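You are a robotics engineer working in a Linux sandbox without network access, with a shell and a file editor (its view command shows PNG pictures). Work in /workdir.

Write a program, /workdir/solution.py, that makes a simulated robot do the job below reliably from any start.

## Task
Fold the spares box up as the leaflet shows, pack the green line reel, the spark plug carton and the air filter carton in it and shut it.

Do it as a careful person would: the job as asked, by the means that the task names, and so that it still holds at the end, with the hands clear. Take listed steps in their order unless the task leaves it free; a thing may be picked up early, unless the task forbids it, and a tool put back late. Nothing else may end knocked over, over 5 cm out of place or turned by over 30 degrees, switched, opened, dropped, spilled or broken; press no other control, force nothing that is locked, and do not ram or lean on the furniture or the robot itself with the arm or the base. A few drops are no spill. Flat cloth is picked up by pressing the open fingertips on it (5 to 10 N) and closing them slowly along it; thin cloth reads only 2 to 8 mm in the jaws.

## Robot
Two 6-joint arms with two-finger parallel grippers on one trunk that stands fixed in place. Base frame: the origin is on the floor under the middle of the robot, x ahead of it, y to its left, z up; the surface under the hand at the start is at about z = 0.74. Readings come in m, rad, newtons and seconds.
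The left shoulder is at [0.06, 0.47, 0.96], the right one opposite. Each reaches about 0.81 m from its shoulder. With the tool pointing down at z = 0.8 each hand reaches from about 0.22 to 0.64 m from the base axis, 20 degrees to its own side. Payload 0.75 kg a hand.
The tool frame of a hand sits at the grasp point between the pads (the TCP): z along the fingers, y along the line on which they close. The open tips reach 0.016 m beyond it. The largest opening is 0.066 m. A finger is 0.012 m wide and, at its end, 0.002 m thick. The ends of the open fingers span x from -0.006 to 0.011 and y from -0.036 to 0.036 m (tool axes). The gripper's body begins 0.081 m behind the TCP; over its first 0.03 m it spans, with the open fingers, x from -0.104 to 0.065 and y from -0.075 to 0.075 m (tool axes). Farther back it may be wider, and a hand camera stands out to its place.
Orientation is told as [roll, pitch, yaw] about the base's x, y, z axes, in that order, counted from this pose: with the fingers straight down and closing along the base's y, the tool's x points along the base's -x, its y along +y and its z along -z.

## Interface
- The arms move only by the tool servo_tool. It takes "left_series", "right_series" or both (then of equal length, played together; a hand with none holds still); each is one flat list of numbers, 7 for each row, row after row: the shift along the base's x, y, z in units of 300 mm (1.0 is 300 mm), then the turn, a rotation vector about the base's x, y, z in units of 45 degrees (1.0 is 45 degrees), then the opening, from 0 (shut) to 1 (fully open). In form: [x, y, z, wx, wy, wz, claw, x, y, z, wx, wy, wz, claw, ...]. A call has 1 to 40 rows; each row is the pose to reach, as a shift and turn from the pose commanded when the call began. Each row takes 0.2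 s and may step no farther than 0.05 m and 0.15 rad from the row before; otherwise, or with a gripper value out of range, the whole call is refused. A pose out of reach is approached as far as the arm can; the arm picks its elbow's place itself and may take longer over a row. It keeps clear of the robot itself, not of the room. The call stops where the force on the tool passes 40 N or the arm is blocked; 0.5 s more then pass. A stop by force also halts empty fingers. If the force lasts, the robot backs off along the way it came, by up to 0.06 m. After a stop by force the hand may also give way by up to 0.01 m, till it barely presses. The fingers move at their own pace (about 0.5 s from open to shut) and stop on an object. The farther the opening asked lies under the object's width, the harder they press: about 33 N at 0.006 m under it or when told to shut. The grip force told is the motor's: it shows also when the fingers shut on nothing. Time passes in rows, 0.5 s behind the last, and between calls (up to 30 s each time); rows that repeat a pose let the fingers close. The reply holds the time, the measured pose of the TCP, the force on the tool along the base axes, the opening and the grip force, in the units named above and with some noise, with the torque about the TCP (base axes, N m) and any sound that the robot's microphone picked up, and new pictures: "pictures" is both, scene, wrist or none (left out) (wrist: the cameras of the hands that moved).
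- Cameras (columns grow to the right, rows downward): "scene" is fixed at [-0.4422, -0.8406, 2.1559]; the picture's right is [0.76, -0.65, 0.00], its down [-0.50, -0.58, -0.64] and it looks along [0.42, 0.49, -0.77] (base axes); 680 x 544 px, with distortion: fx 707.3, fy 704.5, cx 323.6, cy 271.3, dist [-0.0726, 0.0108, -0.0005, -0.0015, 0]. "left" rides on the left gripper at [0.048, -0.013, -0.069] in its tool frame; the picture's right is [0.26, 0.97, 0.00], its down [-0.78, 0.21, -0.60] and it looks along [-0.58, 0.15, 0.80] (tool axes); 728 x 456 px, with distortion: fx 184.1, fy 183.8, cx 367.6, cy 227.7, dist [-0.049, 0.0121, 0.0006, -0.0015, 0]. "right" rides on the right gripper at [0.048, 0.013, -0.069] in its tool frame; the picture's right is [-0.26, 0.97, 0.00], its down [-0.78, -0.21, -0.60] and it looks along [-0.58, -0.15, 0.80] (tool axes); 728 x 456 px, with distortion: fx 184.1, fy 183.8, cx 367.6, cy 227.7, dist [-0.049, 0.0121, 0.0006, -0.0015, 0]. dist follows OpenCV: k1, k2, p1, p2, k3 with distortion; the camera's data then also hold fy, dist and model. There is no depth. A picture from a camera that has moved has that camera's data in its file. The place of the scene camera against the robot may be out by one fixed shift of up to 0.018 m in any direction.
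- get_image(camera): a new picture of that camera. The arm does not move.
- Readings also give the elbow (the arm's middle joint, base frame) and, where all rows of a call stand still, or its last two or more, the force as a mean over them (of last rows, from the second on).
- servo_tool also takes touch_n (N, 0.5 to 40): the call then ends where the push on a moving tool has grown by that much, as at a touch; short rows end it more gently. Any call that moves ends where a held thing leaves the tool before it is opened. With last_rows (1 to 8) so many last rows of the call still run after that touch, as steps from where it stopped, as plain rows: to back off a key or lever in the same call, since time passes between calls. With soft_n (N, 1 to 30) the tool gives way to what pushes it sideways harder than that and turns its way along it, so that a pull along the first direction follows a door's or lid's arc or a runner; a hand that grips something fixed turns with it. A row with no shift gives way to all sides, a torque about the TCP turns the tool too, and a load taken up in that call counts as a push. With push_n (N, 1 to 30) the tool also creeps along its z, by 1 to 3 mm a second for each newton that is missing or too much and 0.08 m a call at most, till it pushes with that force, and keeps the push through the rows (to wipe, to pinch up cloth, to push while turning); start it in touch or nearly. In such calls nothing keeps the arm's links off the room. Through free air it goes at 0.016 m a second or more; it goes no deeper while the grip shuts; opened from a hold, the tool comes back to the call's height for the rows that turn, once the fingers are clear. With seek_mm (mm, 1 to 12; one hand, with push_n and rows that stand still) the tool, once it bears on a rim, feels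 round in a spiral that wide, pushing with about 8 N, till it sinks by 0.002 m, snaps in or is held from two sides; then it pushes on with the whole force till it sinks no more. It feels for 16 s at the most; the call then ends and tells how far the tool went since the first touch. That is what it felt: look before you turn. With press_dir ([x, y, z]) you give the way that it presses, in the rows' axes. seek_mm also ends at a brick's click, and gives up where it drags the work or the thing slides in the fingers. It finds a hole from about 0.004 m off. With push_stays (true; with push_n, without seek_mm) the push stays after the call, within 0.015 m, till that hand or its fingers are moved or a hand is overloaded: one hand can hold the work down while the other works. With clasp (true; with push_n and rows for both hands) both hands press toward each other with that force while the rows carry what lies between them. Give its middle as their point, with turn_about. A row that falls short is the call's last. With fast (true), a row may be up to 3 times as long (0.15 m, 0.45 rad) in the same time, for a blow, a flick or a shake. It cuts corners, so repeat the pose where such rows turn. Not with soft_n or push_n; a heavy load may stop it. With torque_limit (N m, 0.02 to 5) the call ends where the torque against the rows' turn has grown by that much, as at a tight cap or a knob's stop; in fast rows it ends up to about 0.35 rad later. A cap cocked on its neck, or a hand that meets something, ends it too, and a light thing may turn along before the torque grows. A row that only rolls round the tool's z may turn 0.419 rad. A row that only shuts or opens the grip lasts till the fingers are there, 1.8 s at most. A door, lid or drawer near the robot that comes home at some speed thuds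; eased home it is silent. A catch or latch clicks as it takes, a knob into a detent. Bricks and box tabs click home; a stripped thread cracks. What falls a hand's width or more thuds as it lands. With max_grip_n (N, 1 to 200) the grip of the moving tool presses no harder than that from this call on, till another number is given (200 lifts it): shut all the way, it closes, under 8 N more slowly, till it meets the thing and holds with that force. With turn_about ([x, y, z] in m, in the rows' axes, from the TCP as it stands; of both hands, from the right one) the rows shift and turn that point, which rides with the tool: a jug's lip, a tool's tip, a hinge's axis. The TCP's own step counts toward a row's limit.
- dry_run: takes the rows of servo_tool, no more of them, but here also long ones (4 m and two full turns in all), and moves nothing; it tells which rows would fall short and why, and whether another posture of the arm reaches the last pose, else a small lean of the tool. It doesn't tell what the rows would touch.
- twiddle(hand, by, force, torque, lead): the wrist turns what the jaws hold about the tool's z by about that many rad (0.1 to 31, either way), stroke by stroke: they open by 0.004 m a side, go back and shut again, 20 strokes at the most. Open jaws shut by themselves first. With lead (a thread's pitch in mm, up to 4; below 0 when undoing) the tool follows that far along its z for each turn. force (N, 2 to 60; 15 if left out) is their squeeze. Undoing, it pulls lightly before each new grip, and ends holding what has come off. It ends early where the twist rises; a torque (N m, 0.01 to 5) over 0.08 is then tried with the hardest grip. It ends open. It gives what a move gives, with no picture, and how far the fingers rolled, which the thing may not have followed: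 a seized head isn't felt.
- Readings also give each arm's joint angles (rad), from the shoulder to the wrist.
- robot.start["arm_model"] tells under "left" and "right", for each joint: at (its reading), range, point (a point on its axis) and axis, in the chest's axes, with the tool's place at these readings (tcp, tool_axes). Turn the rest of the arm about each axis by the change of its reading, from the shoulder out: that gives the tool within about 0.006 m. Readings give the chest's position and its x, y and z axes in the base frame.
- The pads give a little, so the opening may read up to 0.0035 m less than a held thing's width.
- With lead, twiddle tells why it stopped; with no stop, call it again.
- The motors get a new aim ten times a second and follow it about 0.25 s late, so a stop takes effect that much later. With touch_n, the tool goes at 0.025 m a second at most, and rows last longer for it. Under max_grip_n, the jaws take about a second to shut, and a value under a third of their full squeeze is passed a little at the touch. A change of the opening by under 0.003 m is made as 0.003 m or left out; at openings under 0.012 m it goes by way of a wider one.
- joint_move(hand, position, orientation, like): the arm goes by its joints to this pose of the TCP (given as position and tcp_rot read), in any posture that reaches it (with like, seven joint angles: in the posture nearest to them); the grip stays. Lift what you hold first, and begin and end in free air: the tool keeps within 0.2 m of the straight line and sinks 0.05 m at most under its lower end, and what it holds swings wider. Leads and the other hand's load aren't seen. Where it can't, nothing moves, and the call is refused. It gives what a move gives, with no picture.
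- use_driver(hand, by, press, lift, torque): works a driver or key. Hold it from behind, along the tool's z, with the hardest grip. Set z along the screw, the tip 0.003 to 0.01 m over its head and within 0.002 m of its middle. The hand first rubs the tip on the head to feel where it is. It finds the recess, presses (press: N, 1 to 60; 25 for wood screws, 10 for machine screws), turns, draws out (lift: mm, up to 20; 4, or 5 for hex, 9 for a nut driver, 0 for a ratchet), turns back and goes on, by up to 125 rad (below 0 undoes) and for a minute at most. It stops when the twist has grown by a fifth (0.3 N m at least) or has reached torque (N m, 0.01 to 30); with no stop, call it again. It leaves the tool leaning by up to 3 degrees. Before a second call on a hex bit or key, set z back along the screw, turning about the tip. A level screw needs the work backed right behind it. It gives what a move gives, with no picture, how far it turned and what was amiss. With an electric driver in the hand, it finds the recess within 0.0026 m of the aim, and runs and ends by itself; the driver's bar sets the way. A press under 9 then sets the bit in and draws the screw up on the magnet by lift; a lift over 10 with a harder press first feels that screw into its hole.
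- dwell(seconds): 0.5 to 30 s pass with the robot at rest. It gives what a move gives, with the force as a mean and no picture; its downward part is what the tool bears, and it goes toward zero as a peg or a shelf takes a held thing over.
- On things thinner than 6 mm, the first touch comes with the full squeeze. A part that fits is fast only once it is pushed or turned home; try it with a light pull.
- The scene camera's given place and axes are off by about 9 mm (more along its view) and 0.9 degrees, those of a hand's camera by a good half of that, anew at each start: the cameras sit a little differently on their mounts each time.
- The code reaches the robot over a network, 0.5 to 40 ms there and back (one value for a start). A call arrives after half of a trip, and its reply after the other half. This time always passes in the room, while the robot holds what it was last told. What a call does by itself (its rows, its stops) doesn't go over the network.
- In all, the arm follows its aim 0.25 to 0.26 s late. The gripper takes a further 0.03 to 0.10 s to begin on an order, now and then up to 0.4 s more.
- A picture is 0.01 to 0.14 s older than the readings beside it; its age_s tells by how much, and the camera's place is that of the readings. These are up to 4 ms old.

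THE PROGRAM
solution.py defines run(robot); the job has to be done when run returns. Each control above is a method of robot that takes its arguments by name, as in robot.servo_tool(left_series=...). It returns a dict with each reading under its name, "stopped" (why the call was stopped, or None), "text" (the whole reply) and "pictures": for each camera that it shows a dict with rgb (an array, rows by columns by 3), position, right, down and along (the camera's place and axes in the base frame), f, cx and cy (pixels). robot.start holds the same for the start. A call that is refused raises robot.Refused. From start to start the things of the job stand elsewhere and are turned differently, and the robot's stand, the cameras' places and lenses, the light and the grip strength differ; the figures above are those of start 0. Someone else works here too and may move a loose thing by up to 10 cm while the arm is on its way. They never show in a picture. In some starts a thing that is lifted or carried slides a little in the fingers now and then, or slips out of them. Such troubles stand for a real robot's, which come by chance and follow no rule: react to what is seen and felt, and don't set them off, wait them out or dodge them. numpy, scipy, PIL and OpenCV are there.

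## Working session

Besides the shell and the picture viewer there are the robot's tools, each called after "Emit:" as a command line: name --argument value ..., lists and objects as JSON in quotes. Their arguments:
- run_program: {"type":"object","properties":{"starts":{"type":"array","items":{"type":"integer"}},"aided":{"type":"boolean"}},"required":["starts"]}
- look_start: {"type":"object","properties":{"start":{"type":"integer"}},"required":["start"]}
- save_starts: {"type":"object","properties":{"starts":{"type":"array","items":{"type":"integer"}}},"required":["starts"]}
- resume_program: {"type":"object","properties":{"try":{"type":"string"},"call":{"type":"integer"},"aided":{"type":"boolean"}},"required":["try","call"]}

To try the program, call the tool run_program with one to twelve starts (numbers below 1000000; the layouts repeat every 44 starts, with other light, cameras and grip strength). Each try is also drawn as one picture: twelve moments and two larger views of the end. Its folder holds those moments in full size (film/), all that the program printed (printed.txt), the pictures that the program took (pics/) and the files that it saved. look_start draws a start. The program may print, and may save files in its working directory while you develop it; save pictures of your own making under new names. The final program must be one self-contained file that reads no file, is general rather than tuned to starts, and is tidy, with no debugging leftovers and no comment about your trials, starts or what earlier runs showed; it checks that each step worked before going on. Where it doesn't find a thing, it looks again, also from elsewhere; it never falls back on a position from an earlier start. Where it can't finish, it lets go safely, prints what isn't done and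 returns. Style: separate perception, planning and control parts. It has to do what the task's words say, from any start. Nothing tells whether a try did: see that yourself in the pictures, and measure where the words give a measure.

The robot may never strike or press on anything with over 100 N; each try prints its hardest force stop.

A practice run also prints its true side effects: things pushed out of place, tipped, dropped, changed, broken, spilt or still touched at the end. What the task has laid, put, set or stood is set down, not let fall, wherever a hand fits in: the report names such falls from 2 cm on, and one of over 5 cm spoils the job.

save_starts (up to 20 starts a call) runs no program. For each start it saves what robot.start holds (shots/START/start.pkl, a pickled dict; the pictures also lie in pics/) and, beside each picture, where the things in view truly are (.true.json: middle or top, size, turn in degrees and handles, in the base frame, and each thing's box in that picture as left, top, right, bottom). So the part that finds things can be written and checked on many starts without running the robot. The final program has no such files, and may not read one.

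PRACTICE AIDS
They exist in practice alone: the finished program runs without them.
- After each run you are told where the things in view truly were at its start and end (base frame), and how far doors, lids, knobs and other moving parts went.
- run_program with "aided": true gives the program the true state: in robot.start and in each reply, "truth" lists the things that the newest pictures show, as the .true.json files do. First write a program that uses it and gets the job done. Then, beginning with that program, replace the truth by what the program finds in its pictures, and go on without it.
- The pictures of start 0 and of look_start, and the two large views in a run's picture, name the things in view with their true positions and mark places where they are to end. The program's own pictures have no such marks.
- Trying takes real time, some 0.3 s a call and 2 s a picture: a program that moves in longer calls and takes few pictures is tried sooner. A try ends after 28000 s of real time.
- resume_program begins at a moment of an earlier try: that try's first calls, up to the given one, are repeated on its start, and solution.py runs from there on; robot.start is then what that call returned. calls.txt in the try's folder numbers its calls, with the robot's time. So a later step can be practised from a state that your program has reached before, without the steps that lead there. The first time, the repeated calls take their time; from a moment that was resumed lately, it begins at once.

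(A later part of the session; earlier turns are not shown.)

```bash
cd /workdir && cat p/3_planning.py
```

```text
# ======================================================================================================
# Planning: the fingers' ways for each fold, where the box has to lie, and how to move the spares
# ======================================================================================================

Way = namedtuple('Way', 'pose width force')


def stance(yaw=0, lean=0, tilt=0):
    """A hand that points down, turned by yaw. Lean tips its top away from its camera's side, about the line on
    which the fingers close; tilt tips it along that line, so that the finger of the same sign is the lower."""
    return Rotation.from_euler('yxz', (lean, -tilt, yaw), degrees=True).as_matrix() @ TOOL_DOWN


def way(point, rotation, width=0, finger=0, force=(0, 0, 0)):
    """The fingertips' middle, or the tip of finger 1 or -1, at a point, pushing with a force (N)."""
    tip = TIP + vec(0, finger * width / 2, 0) * MM
    return Way(frame(rotation, vec(*point) * MM - rotation @ tip), width, vec(*force))


def raised(target, height, width=None):
    pose = frame(origin=UP * height * MM) @ target.pose
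    return Way(pose, target.width if width is None else width, np.zeros(3))


def in_frame(base, target):
    return Way(base @ target.pose, target.width, base[:3, :3] @ target.force)


def sweep(first, last, step):
    return np.linspace(first, last, int(np.ceil(abs(last - first) / step)) + 1)[1:]


Hold = namedtuple('Hold', 'hand way')


def hold(hand, point, lean, width=60, force=(0, 0, -24)):
    """A hand that keeps the box in place with its two fingertips, leaning to its own side."""
    return Hold(hand, way(point + UP * 4 * sin(lean), stance(90 * OWN_SIDE[hand], lean), width, force=force))


class Step:
    """A step of the folding: who works and who holds, the angles that it should leave and the least that will do."""

    hand, hold, result, least = 'right', None, {}, {}

    @property
    def name(self):
        return next(iter(self.result))

    @property
    def focus(self):
        return {'near': -1, 'far': 1}.get(self.name.split()[0], 0)

    def done(self, angles):
        return all(angles[name] >= angle for name, angle in self.least.items())

    def outcomes(self):
        """The sets of angles that the step may leave, whether it worked or not; the likeliest comes first."""
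        return [self.result] + [{self.name: angle} for angle in range(0, 125, 3)]

    def key_ways(self):
        return []

    def needs(self):
        """The hands' poses for which there must be room."""
        return [(self.hand, target) for target in self.key_ways()] + [self.hold]


class Flick(Step):
    """Lifts a flat panel: one finger presses against its cut edge and carries that up along its arc.

    The finger's place is given as its distance out from the hinge and its height."""

    def __init__(self, hinge, out, length, rotation):
        self.hinge, self.out, self.length, self.rotation = vec(*hinge), vec(*out), length, rotation
        self.finger = np.sign(rotation[:2, 1] @ self.out)

    def at(self, distance, height, push=0, press=0, width=FULL_OPENING, inward=0):
        rotation = rot(np.cross((*self.out, 0), UP) * np.radians(inward)) @ self.rotation
        return way((*(self.hinge + self.out * distance), height), rotation, width, self.finger,
                   (*(-self.out * push), -press))

    def hover(self):
        return self.at(self.length, 65)

    def place_of(self, tip):
        return (tip[:2] - self.hinge) @ self.out, tip[2]

    def counter(self, push):
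        """The holding hand's force; the table's friction takes the rest of the push."""
        return self.hold.way.force + vec(*self.out, 0) * 0.6 * push

    def preload(self, distance, floor, push):
        """The push is built up with the tip firmly on the table, along which it then slides to the edge."""
        return [self.at(distance - 1, floor, push * share, press)
                for share, press in ((0.3, 8), (1, 11), (1, 11), (1, 9), (1, 7), (1, 5), (1, 4))]

    def lifting(self, edge, touch, push):
        """The arc of the edge, begun from where the finger touches it."""
        start = np.degrees(np.arcsin(edge[1] / self.length))
        return [self.at(*(touch + self.length * vec(cos(a) - cos(start), sin(a) - sin(start))), push,
                        inward=self.FOLLOW * a) for a in sweep(start, self.LIFT, 4)]

    def leaving(self):
        return [self.at(self.length + 4, self.length * sin(self.LIFT)), self.hover()]


class Bend(Flick):
    """A panel that is flicked up and then swept far over, since card springs back by two fifths."""

    LIFT, FOLLOW = 52, 0

    def __init__(self, crease, hinge, out, length, rotation, holder, peak, result, least):
        super().__init__(hinge, out, length, rotation)
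        self.crease, self.hold, self.peak = crease, holder, peak
        self.result, self.least, self.radius = {crease: result}, {crease: least}, length - 9

    def edge(self, angles):
        angle = max(angles[self.crease], 0)
        return self.length * cos(angle) + FACE * sin(angle), self.length * sin(angle)

    def lifted_outcomes(self):
        return [{self.crease: angle} for angle in range(0, 70, 2)]

    def on_face(self, angle, pushing=1):
        width = np.interp(angle, (90, 130), (FULL_OPENING, 30))
        return self.at(self.radius * cos(angle) + FACE * sin(angle), self.radius * sin(angle) - FACE * cos(angle),
                       5 * sin(angle) * pushing, max(-6 * cos(angle), 0) * pushing, width)

    def sweep_over(self, angles, peak):
        distance, height = self.edge(angles)
        low, start = max(height - 12, 0), max(angles[self.crease], 0)
        rising = [self.at(self.length * cos(a), min(self.radius, self.length * sin(a) - height + low), 5)
                  for a in np.arange(start, 86, 8)]
        return [self.at(distance + 5, low), self.at(distance, low, 2)] + rising + [
            self.on_face(a) for a in sweep(80, peak, 10)]

    def let_go(self, peak):
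        free = self.result[self.crease] - 12
        outside = self.length * cos(free) + 3
        return [self.on_face(a, 0) for a in sweep(peak, free, 20)] + [self.at(outside, 42), self.at(outside, 80)]

    def key_ways(self):
        return [self.at(self.length + 5, 0, 13), self.on_face(self.peak)]


class Side(Bend):
    """A side wall. Far over, its ears meet the flat end walls and are bent outward."""

    def __init__(self, word, holder, tilt, peak):
        s = 1 if word == 'far' else -1
        super().__init__(f'{word} side', (81.5 * s, -45), (s, 0), 45.5, stance(-90, 15, tilt * s), holder, peak, 84, 74)
        self.ears = f'{word} front ear', f'{word} back ear'

    def outcomes(self):
        return [{**option, **dict.fromkeys(self.ears, ear)} for option in super().outcomes()
                for ear in ((-7, -22, -37) if 80 < option[self.crease] < 100 else (0,))]


class Ear(Step):
    """An ear, gripped by its faces and swung far round its crease."""

    OPENING = 56

    def __init__(self, word, end, holder):
        self.side, self.crease, self.hold = f'{word} side', f'{word} {end} ear', holder
        self.u, self.v = 1 if word == 'far' else -1, 1 if end == 'front' else -1
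        self.hand, self.grip, self.peak, result, least = {
            'front': ('left', (25, 33), 152, 86, 72), 'back': ('right', (30, 42), 168, 93, 87)}[end]
        self.result, self.least = {self.crease: result}, {self.crease: least}
        self.rotation = rot((0, self.u * np.pi / 2, 0)) @ stance(-90 * self.u * self.v)
        self.shoulder = unit(vec(min(-0.6 * self.u, 0), OWN_SIDE[self.hand], 0))

    def at(self, side, angle, width=0):
        place = panel_frames({self.side: side, self.crease: angle})[self.crease]
        point = apply(place, vec(self.u * (81.5 + self.grip[0]), self.v * (68.3 + self.grip[1]), 0) * MM) / MM
        upright = place[:3, :3] @ self.rotation
        return way(point, upright @ rot((0, np.radians(14) * (upright[:, 0] @ -self.shoulder), 0)), width)

    def outcomes(self):
        return super().outcomes() + [{self.crease: angle} for angle in range(-40, 0, 8)]

    def key_ways(self):
        return [self.at(86, 8, self.OPENING)] + [self.at(86, angle) for angle in (45, 90, 125, self.peak)]


class FrontWall(Flick):
    """The front wall is raised and its inner wall rolled over the ears, pinched there, and pressed home."""

    LIFT, FOLLOW = 64, 0.55
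    hand, hold = 'left', hold('right', (0, -50, FACE), 28)
    result, least = {'front': 90, 'top': 90, 'inner': 90}, {'front': 84, 'top': 75}
    SPRUNG = {'front': 50, 'top': 20, 'inner': 69}

    def __init__(self):
        super().__init__((0, 120), (0, 1), 45, stance(tilt=12))

    def edge(self, angles):
        _, v, z = panel_point('inner', angles, 0, 165)
        return v - self.hinge[1], max(z, 0)

    def lifted_outcomes(self):
        return [{'front': front, 'top': 0.1 * inner, 'inner': inner} for front in (0, 3) for inner in range(0, 50, 3)]

    def outcomes(self):
        rolled = [{'front': front, 'top': top, 'inner': inner}
                  for front in range(20, 81, 10) for top, inner in ((8, 25), (20, 69), (40, 72))]
        return [self.result] + rolled + self.lifted_outcomes()[::3]

    @staticmethod
    def roller(v, z, tilt, outer=0, press=0):
        """The inner finger at (v, z) with the outer one as far out as given."""
        width = np.clip((outer - v) / cos(tilt), 0, 64)
        return way((40, v, z), stance(0, 15, tilt), width, -1, (0, 0, -press))

    def on_inner(self, front, inner, off=0):
        """Close to the inner wall's crease, where a push raises the front wall rather than bending that crease."""
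        _, v, z = panel_point('inner', {'front': front, 'top': 3 + front / 12, 'inner': inner}, 0, 141, -2.4 - off)
        return self.roller(v, z, 30, v + np.interp(front, (40, 70), (0, 52)))

    def entry(self, angles):
        """From above the table to behind the inner wall."""
        _, v, z = panel_point('inner', angles, 0, 165)
        if angles['front'] + angles['top'] + angles['inner'] > 65:
            behind = self.on_inner(angles['front'], angles['inner'], 10)
            return [raised(behind, 45), behind]
        return [self.roller(v + 10, z + 30, 30), self.roller(v + 5, max(z - 20, 3), 30), self.roller(v - 14, max(z - 20, 3), 30)]

    def rise(self, angles):
        return [self.on_inner(front, max(angles['inner'], 55)) for front in np.linspace(angles['front'], 90, 9)]

    def roll(self):
        return [self.roller(*point) for point in ((48, 55, 30, 82), (43, 48, 30, 77), (41, 40, 30, 75, 2),
                                                  (44, 32, 28, 74, 3), (51, 25, 25, 74, 4))]

    @staticmethod
    def pinch():
        """The hand comes upright with its fingers told to shut on the double wall."""
        return [way((40, 73, 16), stance(0, 15, tilt), width, 1, (0, 0, -press))._replace(width=0)
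                for tilt, press, width in ((25, 5, 18), (25, 5, 18), (15, 8, 13), (5, 10, 9), (0, 8, 9))]

    @staticmethod
    def on_ridge(height, press=0, width=0):
        return way((-55, 66, height), stance(-90, 15, -8), width, force=(0, -0.1 * press, -press))

    def key_ways(self):
        return [self.at(self.length + 5, 0, 13), self.roller(165, 3, 30), self.roll()[2], self.pinch()[-1]]

    def needs(self):
        return super().needs() + [('right', self.on_ridge(47, 30))]


def on_lid(back, lid, distance, tilt, off=0, push=0, press=0):
    """The shut right fingertips on the lid's outside, at a distance from its hinge."""
    point = panel_point('lid', {'back': back, 'lid': lid}, 0, -116.5 - distance, -FACE - off)
    return way(point, stance(tilt=-tilt), force=(0, push, -press))


class BackWall(Step):
    """The lid is lifted by its flap. The fingers then get in under it and lever the back wall up."""

    hold = hold('left', (0, 66, 48), 38, 50, (0, -4, -15))
    result, least = {'back': 44, 'lid': 35}, {'back': 30}

    def outcomes(self):
        return [self.result] + [{'back': back, 'lid': lid} for back in range(0, 65, 8) for lid in range(0, 62, 6)]

    @staticmethod
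    def round_lid(angles):
        return [on_lid(angles['back'], angles['lid'], *point) for point in ((175, 35, -35), (160, 45, 20))]

    @staticmethod
    def on_flap(angles, lid, width=0, beyond=0, give=0):
        bent = {'back': angles['back'], 'lid': lid, 'flap': angles['flap'] - give}
        point = panel_point('flap', bent, 0, -263.5 - beyond)
        return way(point, stance(tilt=angles['back'] + lid + angles['flap'] - 90), width)

    def lift(self, angles):
        return [self.on_flap(angles, lid, give=lid / 4) for lid in sweep(angles['lid'], 60, 5)]

    def lower(self, angles):
        return ([self.on_flap(angles, lid) for lid in (48, 38, 28)] + [self.on_flap(angles, 28, 24)] * 2
                + [self.on_flap(angles, 28, 24, 46)])

    @staticmethod
    def creep_under(angles):
        """On the way down the lid rests on the fingers' flank; their tips would drag on it."""
        lid = min(angles['lid'], 45)
        return [on_lid(*point) for point in ((angles['back'], lid, 120, 45, 14), (2, max(lid, 35), 115, 45, 6),
                                             (4, 48, 110, 47), (6, 47, 75, 48), (6, 46, 35, 48))]

    @staticmethod
    def lever():
        return [on_lid(back, np.interp(back, (50, 90), (54, 48)), 35, 48, 0, 5 * sin(back + 25), -5 * cos(back + 25))
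                for back in sweep(2, 92, 7)]

    @staticmethod
    def let_go():
        return [on_lid(back, lid, 35, 48) for back, lid in ((75, 45), (60, 42), (45, 36))] + [on_lid(45, 36, 70, 48, 15)]

    def key_ways(self):
        flat = {'back': 0, 'lid': 0, 'flap': 66}
        return [self.on_flap(flat, 0, 22), self.on_flap(flat, 60), self.creep_under(flat)[-1], self.lever()[-1]]

    def needs(self):
        return super().needs() + [('right', Shut.pressing(91, 12)), ('left', Shut.on_top(48))]


class Shut(Step):
    """The right hand pushes the lid over; the left one straddles the front wall and guides the flap in."""

    GRIP = 40
    result, least = {'back': 90, 'lid': 90}, {'back': 82, 'lid': 83}

    def outcomes(self):
        return [self.result] + [{'back': back, 'lid': lid} for back in range(45, 91, 9) for lid in range(36, 86, 6)]

    @staticmethod
    def guide(v, z, tilt, width=0):
        return way((0, v, z), stance(tilt=tilt), width, 1)

    def approach(self, angles, off):
        return on_lid(angles['back'], angles['lid'], self.GRIP, 48, off)

    def swing(self, angles):
        backs = np.r_[angles['back'], sweep(min(angles['back'], 90), 91, 7)]
        lids = np.maximum(angles['lid'], np.interp(backs, (49, 70, 78, 85, 91), (40, 45, 48, 53, 61)))
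        return [on_lid(back, lid, self.GRIP, np.interp(back, (62, 91), (48, 44)), push=np.interp(back, (49, 70), (0, 2)))
                for back, lid in zip(backs, lids)]

    @classmethod
    def pressing(cls, lid, press):
        return on_lid(91, lid, cls.GRIP, 41, push=3, press=press)

    @staticmethod
    def on_top(height, press=0):
        return way((0, 52, height), stance(tilt=30), force=(0, 0, -press))


def wing(word, s, holder, tilt):
    return Bend(f'{word} wing', (77 * s, -180), (s, 0), 38, stance(-90, 14, tilt * s), holder,
                peak=164, result=94, least=85)


FOLDS = [
    Side('far', hold('left', (-45, -38, FACE), 28), tilt=12, peak=152),
    Side('near', hold('left', (25, -32, FACE), 33, 44), tilt=8, peak=144),
    Ear('far', 'front', hold('right', (0, -45, FACE), 25, force=(0, 0, -18))),
    Ear('near', 'front', hold('right', (0, -45, FACE), 25, force=(0, 0, -18))),
    FrontWall(),
    Ear('far', 'back', hold('left', (-25, 13, FACE), 25, 40, (0, 0, -18))),
    Ear('near', 'back', hold('left', (25, 13, FACE), 25, 40, (0, 0, -18))),
    wing('far', 1, hold('left', (-25, -152, FACE), 33), 12),
    wing('near', -1, hold('left', (15, -152, FACE), 33, 48), 8),
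    Bend('flap', (0, -249.5), (0, -1), 36.8, stance(tilt=-12), hold('left', (0, -135, FACE), 33),
         peak=112, result=65, least=54),
    BackWall(),
]


class Room:
    """Tells how much room there is for the box and the hands, on this table and within the arms' reach."""

    REACH = 0.585
    BENCH_CORNER = 0.165, 0.835
    LEAFLET_SLOPE, LEAFLET_TOP = 0.55, 0.27

    def __init__(self, table, kinematics):
        self.table, self.kinematics = table, kinematics

    def for_hand(self, hand, target, places, height):
        """The least margin (m) of a way, for each place (x, y, yaw) of the frame in which it is given."""
        spheres = hand_spheres(target.pose, target.width)
        xy, z, radius = placed(places, spheres), spheres[:, 2] + height, spheres[:, 3]
        shoulder = self.kinematics[hand].shoulder
        reach = self.REACH - np.hypot(np.linalg.norm(xy[:, -1] - shoulder[:2], axis=1), z[-1] - shoulder[2])
        x_over, z_over = xy[..., 0] - self.BENCH_CORNER[0], z - self.BENCH_CORNER[1]
        bench = np.where(z_over > 0, np.hypot(np.maximum(x_over, 0), z_over), x_over) - radius - 0.013
        foot = xy - np.outer(z - TABLE, (self.LEAFLET_SLOPE, 0))
        beside_leaflet = (xy[..., 0] > 0.42) & (foot[..., 0] > 0.36) & (z - radius < TABLE + self.LEAFLET_TOP)
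        leaflet = np.where(beside_leaflet, self.table.obstacle_distance(foot) - radius - 0.004, 1)
        on_table = np.where(z < TABLE + 0.012, self.table.rim_distance(xy) - 0.006, 1)
        return np.min([reach, bench.min(1), leaflet.min(1), on_table.min(1)], 0)

    def for_step(self, step, angles, places, spares):
        card = folded(angles)[::5]
        xy = placed(places, card)
        margins = [np.where(xy[..., 0] > 0.3, self.table.obstacle_distance(xy) - 0.004, 1).min(1),
                   self.table.rim_distance(xy).min(1)]
        margins += [np.linalg.norm(xy - spare[:2, 3], axis=2).min(1) - 0.045 for spare in spares.values()]
        return np.min(margins + [self.for_hand(*need, places, TABLE + FACE * MM) for need in step.needs()], 0)

    def place_for(self, steps, angles, place, spares):
        """Where the box should lie for the first of the steps and for as many more as can be; None if it may stay."""
        places = np.r_[place[None], grid(np.arange(0.3, 0.46, 0.005), np.arange(-0.1, 0.09, 0.01),
                                         np.radians(np.arange(-14, 15, 2)))]
        margin = self.for_step(steps[0], angles, places, spares)
        if margin[0] >= min(0, margin.max() - 0.005):
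            return None
        for step, following in zip(steps, steps[1:]):
            angles = {**angles, **step.result}
            further = np.minimum(margin, self.for_step(following, angles, places, spares))
            if further.max() < 0.008:
                break
            margin = further
        return places[np.argmax(np.minimum(margin, 0.03) - 0.02 * np.abs(places[:, 2]))]

    def front_line(self, steps, angles, place):
        """How far to the left the card will reach while it is folded."""
        farthest = placed(place[None], folded(angles))[..., 1].max()
        for k, step in enumerate(steps):
            better = self.place_for(steps[k:], angles, place, {})
            place = place if better is None else better
            farthest = max(farthest, placed(place[None], folded(angles))[..., 1].max())
            angles = {**angles, **step.result}
        return farthest

    def drag_stance(self, hand, points):
        """A stance that leans towards the shoulder by as much as it takes to reach all these points."""
        farthest = max(self.kinematics[hand].shoulder[:2] - points[:, :2], key=np.linalg.norm)
        lean = np.arcsin(np.clip((np.linalg.norm(farthest) - self.REACH + 0.02) / 0.223, sin(15), sin(50)))
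        return rot(np.cross(UP, (*unit(farthest), 0)) * lean) @ TOOL_DOWN


def drag_spots(angles):
    """Where the two hands press on the card to slide it."""
    lies_flat = max(angles[name] for name in ('front', 'top', 'inner')) < 5
    return {'left': vec(0, 140 if lies_flat else 5, FACE), 'right': vec(0, -165, FACE)}


def rest_way(hand, place, focus):
    """Where a hand waits, with a view of the box's near side (focus -1), its middle or its far side (1)."""
    x = np.clip(place[0] + np.interp(focus, (-1, 0, 1), (-0.035, -0.01, 0.03)), 0.3, 0.44)
    y = max(place[1] + 0.17, 0.12) if hand == 'left' else np.clip(place[1] - 0.22, -0.28, -0.15)
    lean = np.interp(focus, (-1, 0, 1), (20, 8, 0))
    return way(vec(x, y, TABLE + 0.17) / MM, stance(0, lean, 15 * OWN_SIDE[hand]), FULL_OPENING)


def survey_way(hand, far):
    point = vec(0.44 if far else 0.3, 0.15 if hand == 'left' else -0.18, TABLE + 0.2)
    return way(point / MM, stance(lean=-15 * far), FULL_OPENING)


SLOTS = {FILTER: (-30, 22, 0), REEL: (-30, -27, 0), PLUG: (36, -5, 90)}


def slot_frame(box, name):
    u, v, yaw = SLOTS[name]
    return box @ level_frame(u * MM, v * MM, np.radians(yaw), FACE * MM)


def is_packed(box, name, spare):
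    corners = apply(inverse(box) @ spare, spare_corners(name)) / MM
    return np.abs(corners[:, 0]).max() < 72 and -62 < corners[:, 1].min() and corners[:, 1].max() < 54


Carry = namedtuple('Carry', 'grip size target')


class Carrier:
    """Chooses how the left hand takes a spare, so that it fits in both where it takes it and where it puts it."""

    def __init__(self, room, belief, spares):
        self.room, self.spares = room, spares
        inward = np.cross(UP, OUTLINE_ALONG)
        sheets = [folded(belief.angles, OUTLINE + inward * depth * MM)[::2] for depth in (0, 15)]
        self.card = apply(belief.box, np.concatenate(sheets))
        self.standing = self.card[self.card[:, 2] > TABLE + 0.008]

    @staticmethod
    def grips(name):
        """Ways of holding a spare, in its own frame, each with the size between the fingers; the plainest first."""
        length, width, _ = SIZES[name]
        yaws = {REEL: np.arange(0, 360, 30), PLUG: (0, 180), FILTER: (0, 90, 180, 270)}[name]
        choices = sorted(grid(yaws, np.arange(-35, 36, 7), (0, -7, 7)), key=lambda c: abs(c[1] - 7) + 4 * abs(c[2]))
        for yaw, lean, tilt in choices:
            rotation, size = stance(yaw, lean, tilt), length if yaw % 180 else width
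            yield way((*(rotation[:2, 2] * 6), 6 + 5 * sin(abs(lean))), rotation, min(size + 24, FULL_OPENING)), size

    def fits(self, name, target, width):
        target = target._replace(width=width)
        others = [apply(place, spare_corners(other)) for other, place in self.spares.items() if other != name]
        points = np.concatenate([self.standing] + others)
        for height in (0, 30, 60):
            lifted = raised(target, height)
            if self.room.for_hand('left', lifted, np.zeros((1, 3)), 0)[0] < 0.002:
                return False
            if len(points) and clearance(hand_spheres(lifted.pose, width), np.c_[points, np.zeros(len(points))]) < 0.003:
                return False
        arm = self.room.kinematics['left']
        q, miss = arm.posture(target.pose, arm.home)
        return miss < MM and abs(q[5]) < 2.9

    def plan(self, name, targets):
        """A carry to the first of the target frames that can be served, or None."""
        turns = [frame(rot(UP * turn)) for turn in np.radians(np.arange(0, 360, 30 if name == REEL else 180))]
        grips = [(grip, size) for grip, size in self.grips(name)
                 if self.fits(name, in_frame(self.spares[name], grip), grip.width)][:40]
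        for target in targets:
            for grip, size in grips:
                for turned in sorted((target @ turn for turn in turns), key=lambda t: gap(t, self.spares[name])[1]):
                    if self.fits(name, in_frame(turned, grip), size + 10):
                        return Carry(grip, size, turned)
        return None

    def parking_frames(self, name, line):
        """Free places on the table beyond a line in y, the handiest first."""
        spots, here = grid(np.arange(0.26, 0.56, 0.01), np.arange(line, 0.45, 0.01)), self.spares[name]
        margins = [self.room.table.rim_distance(spots) - 0.045, self.room.table.obstacle_distance(spots) - 0.05,
                   np.linalg.norm(spots[:, None] - self.card[:, :2], axis=2).min(1) - 0.06]
        margins += [np.linalg.norm(spots - place[:2, 3], axis=1) - 0.085
                    for other, place in self.spares.items() if other != name]
        cost = (np.linalg.norm(spots - here[:2, 3], axis=1) + np.abs(spots[:, 0] - 0.38)
                - 10 * np.minimum(np.min(margins, 0), 0))
        yaw = rotvec(here[:3, :3])[2]
        return [level_frame(*spots[k], yaw + turn, TABLE) for k in np.argsort(cost)[:6] for turn in (0, np.pi / 2)]
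```

```bash
cd /workdir && cat p/4_control.py
```

```text
# ======================================================================================================
# Control: the arms
# ======================================================================================================

class Arm:
    """Keeps track of one arm, and turns wanted postures into commands that make up for friction and sag."""

    SLACK = vec(5, 10.5, 8, 3.3, 2.6, 6.3) * 1e-3
    SAG, SAG_RANGE = vec(0, -15, -8, 1, 0, 0) * 1e-3, vec(8, 16, 16, 10, 10, 10) * 1e-3

    def __init__(self, hand, start):
        self.hand, self.kinematics = hand, Kinematics(start, hand)
        self.read(start)
        self.command, self.aim, self.opening = self.pose, self.q, min(self.width, FULL_OPENING)
        self.heading, self.sag = np.zeros(6), self.SAG
        self.astray = True

    def read(self, reply):
        turn = Rotation.from_euler('xyz', reply[self.hand + '_tcp_rot']).as_matrix()
        self.pose = frame(turn @ TOOL_DOWN, reply[self.hand + '_position'])
        self.q = self.kinematics.solve(self.pose, np.array(reply[self.hand + '_joint angles'])[Kinematics.USED])[0]
        self.width, self.load = reply[self.hand + '_width'] / MM, reply[self.hand + '_contact_force'][2]

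    def path(self, targets, joint_error, step, turn):
        """The postures and openings, row by row, that lead through ways given in the base frame."""
        kinematics, rows = self.kinematics, []
        q, pose, width = self.aim, kinematics.forward(self.aim), self.opening
        for target in targets:
            goal, miss = kinematics.posture(target.pose, q + joint_error)
            if miss > 0.006:
                raise Trouble(f'the {self.hand} hand cannot reach far enough')
            goal = goal - joint_error + kinematics.wind_up(goal, target.force)
            goal_pose, start, change = kinematics.forward(goal), q, np.abs(goal - q)
            distance, angle = gap(pose, goal_pose)
            count = int(np.ceil(max(1, distance / step, angle / turn, change[5] / turn)))
            for share in np.arange(1, count + 1) / count:
                blend = start + (goal - start) * share
                turned = kinematics.forward(blend) if change[5] > 0.8 else between(pose, goal_pose, share)
                q = kinematics.solve(frame(turned[:3, :3], between(pose, goal_pose, share)[:3, 3]), blend)[0]
                rows.append((q, width + (target.width - width) * share))
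            pose, width = goal_pose, target.width
        return rows

    def pushing(self, force):
        """Rows that leave a hand where it touches something, and bring its push to this force."""
        goal = self.q + self.kinematics.wind_up(self.q, force)
        return [(self.aim + (goal - self.aim) * share, self.opening) for share in sweep(0, 1, 0.2)]

    def series(self, rows):
        """The numbers for servo_tool; the arm is then taken to be at the last row."""
        numbers, origin = [], self.command
        for q, width in rows:
            self.heading = np.clip(self.heading + (q - self.aim) / 1.5e-3, -1, 1)
            self.aim, self.opening, self.command = q, width, self.command_for(q)
            numbers += [*(self.command[:3, 3] - origin[:3, 3]) / 0.3,
                        *rotvec(self.command[:3, :3] @ origin[:3, :3].T) / (np.pi / 4), width / FULL_OPENING]
        return [float(number) for number in numbers]

    def command_for(self, q):
        return self.kinematics.forward(q + self.sag + self.SLACK * self.heading)

    def learn_sag(self, before):
        """After a move through free air, joints that slid, or stuck short of their aim, tell their sag."""
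        error = self.q - self.aim
        telling = ((self.q - before) * self.heading > 1.5e-3) | (error * self.heading < 0)
        sag = self.sag - 0.5 * telling * (np.abs(self.heading) > 0.9) * np.clip(error, -0.02, 0.02)
        self.sag = np.clip(sag, self.SAG - self.SAG_RANGE, self.SAG + self.SAG_RANGE)


class Rig:
    """Both arms and their cameras. Ways are in the box frame unless another base is given."""

    WORLD = np.eye(4)

    def __init__(self, robot):
        self.robot, self.belief, self.table, self.holder, self.clicks = robot, Belief(), None, None, 0
        self.arms = {hand: Arm(hand, robot.start) for hand in HANDS}
        self.cameras = {hand: Camera(hand, arm.kinematics, robot.start['pictures'][hand], arm.pose)
                        for hand, arm in self.arms.items()}

    def call(self, method, hands, **arguments):
        """Calls the robot. If it stops short, the hands' commanded poses are no longer known exactly."""
        try:
            reply = getattr(self.robot, method)(**arguments)
        except self.robot.Refused as refusal:
            problem = str(refusal)
        else:
            problem = reply['stopped'] or ('a pose is out of reach' if 'out of reach' in reply['text'] else None)
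            self.clicks += str(reply.get('heard')).count('click')
            for arm in self.arms.values():
                arm.read(reply)
                if reply['stopped']:
                    arm.command, arm.astray = arm.pose, True
        if problem:
            for hand in hands:
                self.arms[hand].astray = True
            raise Slipped(problem) if 'left the tool' in problem else Trouble(problem)

    def dwell(self, seconds):
        self.call('dwell', (), seconds=seconds)

    def picture(self, hand):
        return View(self.robot.get_image(camera=hand)['pictures'][hand], self.cameras[hand], self.arms[hand].q)

    def look(self, *hands, outcomes=(), credit=0):
        views = [self.picture(hand) for hand in hands]
        self.belief = track_box(self.belief, views, self.table, outcomes, credit)
        return views

    def tool(self, hand):
        arm = self.arms[hand]
        return arm.kinematics.forward(arm.q + self.belief.joint_error(hand))

    def tip(self, hand, finger=0):
        """A fingertip's place in the box frame."""
        point = TIP + vec(0, finger * self.arms[hand].width / 2, 0) * MM
        return apply(inverse(self.belief.box) @ self.tool(hand), point) / MM

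    def move(self, ways, base=None, step=30, turn=0.11, free=False, loose=False, hold=None, **options):
        """Takes each hand through its ways, by so many mm and rad a row. Free says that it touches nothing, loose
        that the card may slip from between the fingers. Hold is a new force for the hand that holds the box."""
        base = self.belief.box if base is None else base
        paths = {hand: self.arms[hand].path([in_frame(base, target) for target in targets],
                                            self.belief.joint_error(hand), step * MM, turn)
                 for hand, targets in ways.items()}
        if hold is not None:
            paths[self.holder] = self.arms[self.holder].pushing(base[:3, :3] @ hold)
        count = max(map(len, paths.values()))
        paths = {hand: rows + rows[-1:] * (count - len(rows)) for hand, rows in paths.items()}
        self.keep_apart(paths, count)
        first = 0
        while first < count:
            before = {hand: self.arms[hand].q for hand in paths}
            series = {hand + '_series': self.arms[hand].series(rows[first:first + 40]) for hand, rows in paths.items()}
            try:
                self.call('servo_tool', paths, pictures='none', **series, **options)
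                first += 40
            except Slipped as stop:
                if not loose:
                    raise
                row = int(re.search(r'row (\d+)', str(stop))[1])
                paths = {hand: paths.get(hand, [(arm.aim, arm.opening)] * count) for hand, arm in self.arms.items()}
                paths = {hand: rows + rows[-1:] for hand, rows in paths.items()}
                first, count = first + row, count + 1
            for hand in paths if free else ():
                self.arms[hand].learn_sag(before[hand])

    def keep_apart(self, paths, count):
        def bulk(hand, row):
            arm = self.arms[hand]
            q, width = paths[hand][row] if hand in paths else (arm.q, arm.width)
            return arm_spheres(arm.kinematics, q + self.belief.joint_error(hand), width)

        gaps = [clearance(bulk('left', row), bulk('right', row)) for row in range(count)]
        if min(gaps) < min(gaps[0], 0) - 0.003:
            raise Trouble('the hands would meet')

    def settle(self, hand, target, base=None):
        """Moves through free air, and makes up for what the hand falls short."""
        goal, arm = (self.belief.box if base is None else base) @ target.pose, self.arms[hand]
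        self.move({hand: [target]}, base, free=True)
        for _ in range(2):
            distance, angle = gap(self.tool(hand), goal)
            if distance < 0.8 * MM and angle < 0.008:
                break
            arm.aim, arm.heading = arm.q, np.zeros(6)
            self.move({hand: [target]}, base, free=True)

    def set_fingers(self, hand, width, rows=3, **options):
        arm = self.arms[hand]
        arm.opening = width
        self.call('servo_tool', [hand], pictures='none', **{hand + '_series': arm.series([(arm.aim, width)] * rows)},
                  **options)
        return arm.width

    def jump(self, hand, q):
        """Goes to a posture by the joints, which also makes the commanded pose known."""
        arm = self.arms[hand]
        command, like = arm.command_for(q), np.zeros(7)
        like[Kinematics.USED] = q
        self.call('joint_move', [hand], hand=hand, position=command[:3, 3].tolist(), like=like.tolist(),
                  orientation=Rotation.from_matrix(command[:3, :3] @ TOOL_DOWN).as_euler('xyz').tolist())
        arm.command, arm.aim, arm.astray = command, q, False

    def land(self, ways, base=None):
        """Brings each hand down on what lies under its way, until it bears on it."""
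        self.move({hand: [raised(target, 11)] for hand, target in ways.items()}, base, free=True)
        for height in (3, -1, -5):
            self.move({hand: [raised(target, height)] for hand, target in ways.items()}, base, step=5)
            ways = {hand: target for hand, target in ways.items() if self.arms[hand].load < 7}
            if not ways:
                break

    def press(self, hand, target):
        """Comes down on the card and holds it there until the hand is sent to rest."""
        self.land({hand: target})
        self.holder = hand
        for share in (0.6, 1):
            self.move({}, hold=target.force * share)

    def here(self, hand):
        return Way(self.tool(hand), self.arms[hand].opening, np.zeros(3))

    def let_go(self, *hands, height=75):
        """Eases the hands' push and takes them straight up."""
        self.holder = None if self.holder in hands else self.holder
        self.move({hand: [raised(self.here(hand), z) for z in (2, 2, height)] for hand in hands}, self.WORLD, step=20)
        for hand in hands:
            if self.arms[hand].astray:
                self.jump(hand, self.arms[hand].q)

    def lift(self, hand, height=75, width=None):
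        """Goes straight up from wherever the hand is commanded to be."""
        arm = self.arms[hand]
        arm.opening = arm.opening if width is None else width
        self.holder = None if hand == self.holder else self.holder
        rows = [(0, 0, z * MM / 0.3, 0, 0, 0, arm.opening / FULL_OPENING) for z in (0, 0, *sweep(0, height, 25))]
        self.call('servo_tool', [hand], pictures='none', **{hand + '_series': np.ravel(rows).tolist()})
        arm.heading = np.sign(np.linalg.solve(arm.kinematics.jacobian(arm.q)[1], vec(0, 0, 1, 0, 0, 0)))
        self.jump(hand, arm.q)

    def is_low(self, hand):
        return apply(self.arms[hand].pose, TIP)[2] < TABLE + 0.1

    def rest(self, *hands, focus=0):
        for hand in hands:
            if self.arms[hand].astray:
                self.lift(hand, 75 if self.is_low(hand) else 0)
            if hand == self.holder:
                self.let_go(hand)
            self.move({hand: [rest_way(hand, self.belief.place, focus)]}, self.WORLD, free=True, max_grip_n=200)

    def arrive(self, hand, hover, outcomes=()):
        """Goes to a place over the box and looks at it from there."""
        for _ in range(2):
            box = self.belief.box
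            self.move({hand: [hover]}, free=True)
            self.look(hand, outcomes=outcomes)
            shift = gap(box @ hover.pose, self.belief.box @ hover.pose)[0]
            if shift > 0.035:
                raise Trouble('the box has moved')
            if shift < 0.012:
                break
```

```bash
cd /workdir && cat p/5_job.py
```

```text
# ======================================================================================================
# Control: the job
# ======================================================================================================

class Job:
    """Folds, packs and shuts; each step is checked by sight and is tried again if it fell short."""

    TRIES = 4

    def __init__(self, robot):
        self.rig, self.room, self.spares = Rig(robot), None, {}
        self.folds = {Side: self.bend, Bend: self.bend, Ear: self.swing_ear, FrontWall: self.roll_front,
                      BackWall: self.raise_back}

    @property
    def angles(self):
        return self.rig.belief.angles

    def tasks(self):
        """What is to be done, in order: a name, and an action that takes the number of earlier tries."""
        tasks = [('finding the box and the spares', self.survey), ('making room for the box', self.clear_table)]
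        for k, step in enumerate(FOLDS):
            tasks.append((f'folding the {step.name}', lambda tries, k=k: self.fold(FOLDS[k:], tries)))
        for name in SLOTS:
            tasks.append((f'packing the {name}', lambda tries, name=name: self.pack(name)))
        return tasks + [('shutting the box', self.shut)]

    def carry_out(self, tasks):
        for k, (_, action) in enumerate(tasks):
            for tries in range(self.TRIES):
                try:
                    action(tries)
                    break
                except Trouble as trouble:
                    reason = trouble
                    self.withdraw()
            else:
                print(f'Not done ({reason}):', ', '.join(name for name, _ in tasks[k:]))
                return

    def withdraw(self):
        """Lets go and takes both hands clear, the one that does not hold the box down first."""
        rig = self.rig
        for hand in sorted(HANDS, key=lambda hand: hand == rig.holder) * 2:
            arm = rig.arms[hand]
            try:
                if hand != rig.holder and rig.is_low(hand):
                    rig.lift(hand, width=min(arm.width + 14, FULL_OPENING))
                rig.rest(hand)
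            except Trouble:
                continue
        rig.belief.unsettle()

    # Looking about

    def survey(self, tries):
        rig, views = self.rig, {hand: [] for hand in HANDS}
        for far in (0, 1):
            for hand in sorted(HANDS, key=lambda hand: -OWN_SIDE[hand] * rig.arms[hand].pose[1, 3]):
                arm, target = rig.arms[hand], raised(survey_way(hand, far), 20 * tries)
                if arm.astray:
                    rig.jump(hand, arm.kinematics.posture(target.pose, arm.q)[0])
                rig.move({hand: [target]}, rig.WORLD, free=True)
            for hand in HANDS:
                views[hand].append(rig.picture(hand))
        for hand in HANDS:
            rig.cameras[hand].calibrate(views[hand])
        views = views['right'] + views['left']
        anywhere = grid(np.arange(0.26, 0.58, 0.015), np.arange(-0.38, 0.14, 0.015), np.radians(np.arange(-180, 180, 7.5)))
        belief, support = locate_box(Belief(), views[:2] + views[2:3], anywhere)
        if support < 250:
            raise Trouble('the box is not to be seen')
        rig.table = TableMap(belief, views)
        rig.belief, self.room = belief, Room(rig.table, {hand: arm.kinematics for hand, arm in rig.arms.items()})
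        self.spares = {}
        self.spot_spares(views)
        for name in set(SLOTS) - set(self.spares):
            self.seek(name)
        rig.table.discount(self.spares)

    def spot_spares(self, views, names=SLOTS):
        """Notes the spares that these pictures show whole, and returns their names."""
        seen = []
        for name in names:
            sightings = [see_spare(self.rig.belief, view, name, self.rig.table) for view in views]
            place, misfit = min(filter(None, sightings), key=lambda sighting: sighting[1], default=(None, 1))
            if misfit < 3.5 * MM:
                self.spares[name] = place
                seen.append(name)
        return seen

    def seek(self, name):
        """Looks for a spare from one place after another."""
        for x, y, z in ((330, 200, 200), (440, 200, 200), (270, 120, 200), (380, 300, 220), (480, 90, 200), (380, 50, 230)):
            self.rig.move({'left': [way((x, y, TABLE / MM + z), stance(lean=-10), FULL_OPENING)]}, Rig.WORLD, free=True)
            if self.spot_spares([self.rig.picture('left')], [name]):
                return
        raise Trouble(f'the {name} is not to be seen')

    # Moving things

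    def carry(self, name, targets, height):
        """Takes a spare and sets it down in one of the frames that targets(carrier) offers."""
        rig = self.rig

        def plan():
            carrier = Carrier(self.room, rig.belief, self.spares)
            return carrier.plan(name, targets(carrier))

        carry = plan()
        for hover in (85, 30):
            for _ in range(3):
                if carry is None:
                    return False
                before = self.spares[name]
                rig.move({'left': [raised(carry.grip, hover, FULL_OPENING)]}, before, free=True)
                if not self.spot_spares([rig.picture('left')], [name]):
                    if hover == 30:
                        break
                    self.seek(name)
                self.spares[name] = nearest_alike(name, self.spares[name], before)
                shift, turn = gap(before, self.spares[name])
                if shift < 0.012 and turn < 0.15:
                    break
                rig.move({'left': [raised(carry.grip, 85, FULL_OPENING)]}, before, free=True)
                carry = plan()
            else:
                raise Trouble(f'the {name} keeps moving')
        self.pick_up(name, carry)
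        self.put_down(name, carry, height)
        return True

    def pick_up(self, name, carry):
        rig = self.rig
        rig.settle('left', raised(carry.grip, 22), self.spares[name])
        rig.move({'left': [carry.grip]}, self.spares[name], step=8)
        if abs(rig.set_fingers('left', 0, 6, max_grip_n=7) - carry.size) > 5:
            raise Trouble(f'the {name} is not between the fingers')

    def put_down(self, name, carry, height):
        rig, held = self.rig, carry.grip._replace(width=0)
        start, end = in_frame(self.spares[name], held), in_frame(carry.target, held)
        rig.move({'left': [raised(start, height), raised(end, height)]}, rig.WORLD, step=20, free=True)
        if rig.arms['left'].width < carry.size - 6:
            raise Trouble(f'the {name} slipped out')
        rig.settle('left', raised(end, height), rig.WORLD)
        rig.move({'left': [raised(end, 12)]}, rig.WORLD, step=12)
        rig.move({'left': [raised(end, -2)]}, rig.WORLD, step=4)
        self.spares[name] = carry.target
        width = min(carry.size + 10, FULL_OPENING)
        rig.set_fingers('left', width, max_grip_n=200)
        rig.move({'left': [raised(end, 25, width), raised(end, 85, width)]}, rig.WORLD, step=15)

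    def park(self, name, line):
        if not self.carry(name, lambda carrier: carrier.parking_frames(name, line), 35):
            raise Trouble(f'there is no way to move the {name}')

    def clear_table(self, tries):
        """Moves the spares that lie where the box has to go."""
        rig = self.rig
        line = self.room.front_line(FOLDS, self.angles, rig.belief.place) + 0.06
        rig.rest('right')
        for _ in range(6):
            rig.rest('left')
            self.spot_spares(rig.look('left', 'right'))
            in_the_way = [name for name, place in self.spares.items() if place[1, 3] < line]
            if not in_the_way:
                return
            self.park(max(in_the_way, key=lambda name: self.spares[name][1, 3]), line + 0.01)
        raise Trouble('the spares stay in the way')

    def drag(self, place):
        """Slides the box to a place with one fingertip of each hand, stretch by stretch."""
        rig, spots = self.rig, drag_spots(self.angles)
        goal = level_frame(*place, rig.belief.box[2, 3])
        stances = {hand: self.room.drag_stance(hand, np.array([apply(box, spot * MM) for box in (rig.belief.box, goal)]))
                   for hand, spot in spots.items()}

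        def on_spot(hand):
            return way(apply(rig.belief.box, spots[hand] * MM) / MM, stances[hand])

        def tips():
            return {hand: apply(rig.tool(hand), TIP) for hand in HANDS}

        for hand in HANDS:
            rig.arrive(hand, in_frame(inverse(rig.belief.box), raised(on_spot(hand), 75, 40)))
        rig.land({hand: on_spot(hand) for hand in HANDS}, rig.WORLD)
        box, pressure = rig.belief.box, -UP * 12
        rig.move({hand: [way(tip / MM, stances[hand], force=pressure)] for hand, tip in tips().items()}, rig.WORLD, step=5)
        spots = {hand: apply(inverse(box), tip) for hand, tip in tips().items()}
        travel = max(np.linalg.norm(apply(goal, spot) - apply(box, spot)) for spot in spots.values())
        for k, share in enumerate([*sweep(0, 1, 0.035 / travel), 1, 1]):
            ways, shorts = {}, []
            for hand, tip in tips().items():
                arm, short = rig.arms[hand], (apply(between(box, goal, share), spots[hand]) - tip) * (1, 1, 0)
                pull = arm.kinematics.push(arm.q, arm.aim) * (1, 1, 0) if k else 4 * unit(short)
                ways[hand] = [way((tip + short) / MM, stances[hand], force=np.clip(pull, -9, 9) + pressure)]
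                shorts.append(np.linalg.norm(short))
            if max(shorts) > 0.004:
                rig.move(ways, rig.WORLD, step=10)
        rig.let_go(*HANDS)
        rig.belief.expect_place(place)
        rig.rest(*HANDS)
        rig.look(*HANDS)

    # Folding

    def fold(self, steps, tries):
        rig, step = self.rig, steps[0]
        if tries:
            rig.rest(*HANDS, focus=step.focus)
            rig.look(*HANDS, outcomes=step.outcomes())
            if step.done(self.angles):
                return
        for _ in range(3):
            place = self.room.place_for(steps, self.angles, rig.belief.place, self.spares)
            if place is None:
                break
            self.drag(place)
        holder, target = step.hold
        rig.arrive(holder, raised(target, max(80 - apply(target.pose, TIP)[2] / MM, 50)))
        rig.press(holder, target)
        rig.belief.unsettle()
        self.folds[type(step)](step, tries)
        rig.rest(step.hand, holder, focus=step.focus)
        self.check(step)

    def check(self, step):
        self.rig.belief.unsettle()
        self.spot_spares(self.rig.look(*HANDS, outcomes=step.outcomes(), credit=350))
        if not step.done(self.angles):
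            raise Trouble(f'the {step.name} sprang back')

    def flick(self, step):
        """Lifts the panel's edge until a finger gets under it, harder each time."""
        rig, hand = self.rig, step.hand
        rig.arrive(hand, step.hover())
        for push in (15, 17, 19, 21, None):
            distance, height = edge = step.edge(self.angles)
            if height > 6.5:
                return
            if push is None:
                raise Trouble('an edge will not lift')
            rig.settle(hand, step.at(distance + 5, height + 8))
            rig.move({hand: [step.at(distance + 4, -4.5)]}, step=4)
            floor = max(rig.tip(hand, step.finger)[2], -4)
            rig.move({hand: step.preload(distance, floor, push)}, step=8, hold=step.counter(push))
            touch = vec(step.place_of(rig.tip(hand, step.finger))[0], floor)
            if touch[0] > distance - 15:
                rig.move({hand: step.lifting(edge, touch, push)}, step=8)
            rig.move({hand: step.leaving()}, step=15, hold=step.counter(0))
            rig.belief.unsettle()
            rig.arrive(hand, step.hover(), step.lifted_outcomes())

    def bend(self, step, tries):
        rig, peak = self.rig, min(step.peak + 6 * tries, 176)
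        self.flick(step)
        distance, height = step.edge(self.angles)
        rig.settle(step.hand, step.at(distance + 7, height + 8))
        rig.move({step.hand: step.sweep_over(self.angles, peak)}, step=8, hold=step.counter(5))
        rig.dwell(5)
        rig.move({step.hand: step.let_go(peak)})

    def swing_ear(self, step, tries):
        rig, hand, peak = self.rig, step.hand, min(step.peak + 5 * tries, 174)
        rig.arrive(hand, raised(step.at(self.angles[step.side], max(self.angles[step.crease], 8), step.OPENING), 55))
        side, angle, free = self.angles[step.side], max(self.angles[step.crease], 8), step.result[step.crease]
        rig.settle(hand, step.at(side, angle, step.OPENING))
        if not 0.8 < rig.set_fingers(hand, 0) < 7:
            raise Trouble('an ear is not between the fingers')
        side = np.clip(side, 84, 89)
        rig.move({hand: [step.at(side, a) for a in sweep(angle, peak, 7)]}, turn=0.135)
        rig.dwell(4)
        loose = step.at(side, free, 25)
        rig.move({hand: [step.at(side, a) for a in sweep(peak, free, 7)] + [loose] * 3 + [raised(loose, 55)]}, turn=0.135)

    def roll_front(self, step, tries):
        rig = self.rig
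        if step.edge(self.angles)[1] < 15:
            self.flick(step)
        rig.arrive('left', step.entry(self.angles)[0])
        _, behind, *under = step.entry(self.angles)
        rig.settle('left', behind)
        rig.move({'left': under + step.rise(self.angles) + step.roll()}, step=7, loose=True)
        rig.arms['left'].opening = 0
        rig.move({'left': step.pinch()}, turn=0.05, loose=True)
        if not 6.5 < rig.set_fingers('left', 0, 2, max_grip_n=10) < 12:
            raise Trouble('the front wall is not pinched double')
        rig.belief.expect_angles({'front': 90, 'top': 60, 'inner': 119})
        rig.let_go('right', height=90)
        rig.arrive('right', step.on_ridge(85, width=50))
        rig.settle('right', step.on_ridge(57))
        clicks = rig.clicks
        for press in range(10, 50, 4):
            rig.move({'right': [step.on_ridge(47, press)] * 2}, step=6)
            if rig.arms['right'].load > (31 if rig.clicks > clicks else 35) or rig.tip('right')[2] < 38:
                break
        rig.move({'right': [step.on_ridge(47), step.on_ridge(90)]}, step=15)
        rig.rest('right')
        rig.set_fingers('left', 30, max_grip_n=200)
        rig.lift('left')

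    def raise_back(self, step, tries):
        rig = self.rig
        if self.angles['lid'] < 18:
            rig.arrive('right', step.on_flap(self.angles, self.angles['lid'], 40, 70))
            angles = self.angles
            rig.settle('right', step.on_flap(angles, angles['lid'], 22))
            if not 0.8 < rig.set_fingers('right', 0) < 7:
                raise Trouble('the flap is not between the fingers')
            rig.move({'right': step.lift(angles)}, step=15)
            rig.dwell(3)
            rig.move({'right': step.lower(angles)}, step=20)
            rig.belief.expect_angles({'back': 1, 'lid': 23})
        rig.move({'right': step.round_lid(self.angles)}, free=True)
        rig.move({'right': step.creep_under(self.angles)}, step=10)
        rig.move({'right': step.lever()}, step=6)
        rig.dwell(4)
        rig.move({'right': step.let_go() + step.round_lid(step.result)[::-1]}, step=20)

    # Packing and shutting

    def pack(self, name):
        rig = self.rig
        for _ in range(3):
            rig.rest('left')
            if name not in self.spot_spares(rig.look(*HANDS)):
                self.seek(name)
            if is_packed(rig.belief.box, name, self.spares[name]):
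                return
            if not self.carry(name, lambda carrier: [slot_frame(rig.belief.box, name)], 62):
                self.park(name, rig.belief.place[1] + 0.15)
        raise Trouble(f'the {name} is not in the box')

    def shut(self, tries):
        rig, step = self.rig, Shut()
        rig.look(*HANDS, outcomes=step.outcomes())
        if step.done(self.angles):
            return
        rig.arrive('left', step.guide(110, 70, 45, 40))
        rig.settle('left', step.guide(82, 40, 52, 16))
        rig.move({'left': [step.guide(72.5, 40, 52, 16)]}, step=4)
        rig.move({'right': [step.approach(self.angles, 70)]}, free=True)
        rig.settle('right', step.approach(self.angles, 8))
        rig.move({'right': step.swing(self.angles)}, step=5)
        rig.move({'left': [step.guide(72.5, 40, 30, 17)]}, turn=0.08)
        for tilt, lid, press in ((18, 63, 1), (18, 69, 3), (24, 75, 4), (30, 82, 8)):
            rig.move({'left': [step.guide(72.5, 40, tilt, 15 + tilt / 15)], 'right': [step.pressing(lid, press)] * 3},
                     step=3, turn=0.05)
        rig.move({'left': [step.guide(82, 46, 40, 17), step.guide(95, 60, 40, 17)]}, step=6)
        rig.move({'right': [step.pressing(91, 12)] * 2}, step=5)
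        rig.move({'left': [step.guide(80, 75, 30), step.on_top(70)]})
        rig.move({'left': [step.on_top(48, 12)] * 3}, step=5)
        rig.move({'right': [step.pressing(91, 0), raised(step.pressing(91, 0), 60)]}, step=15)
        rig.move({'left': [step.on_top(48), step.on_top(100)]}, step=10)
        rig.rest(*HANDS)
        rig.dwell(5)
        self.check(step)


def run(robot):
    job = Job(robot)
    job.carry_out(job.tasks())
```

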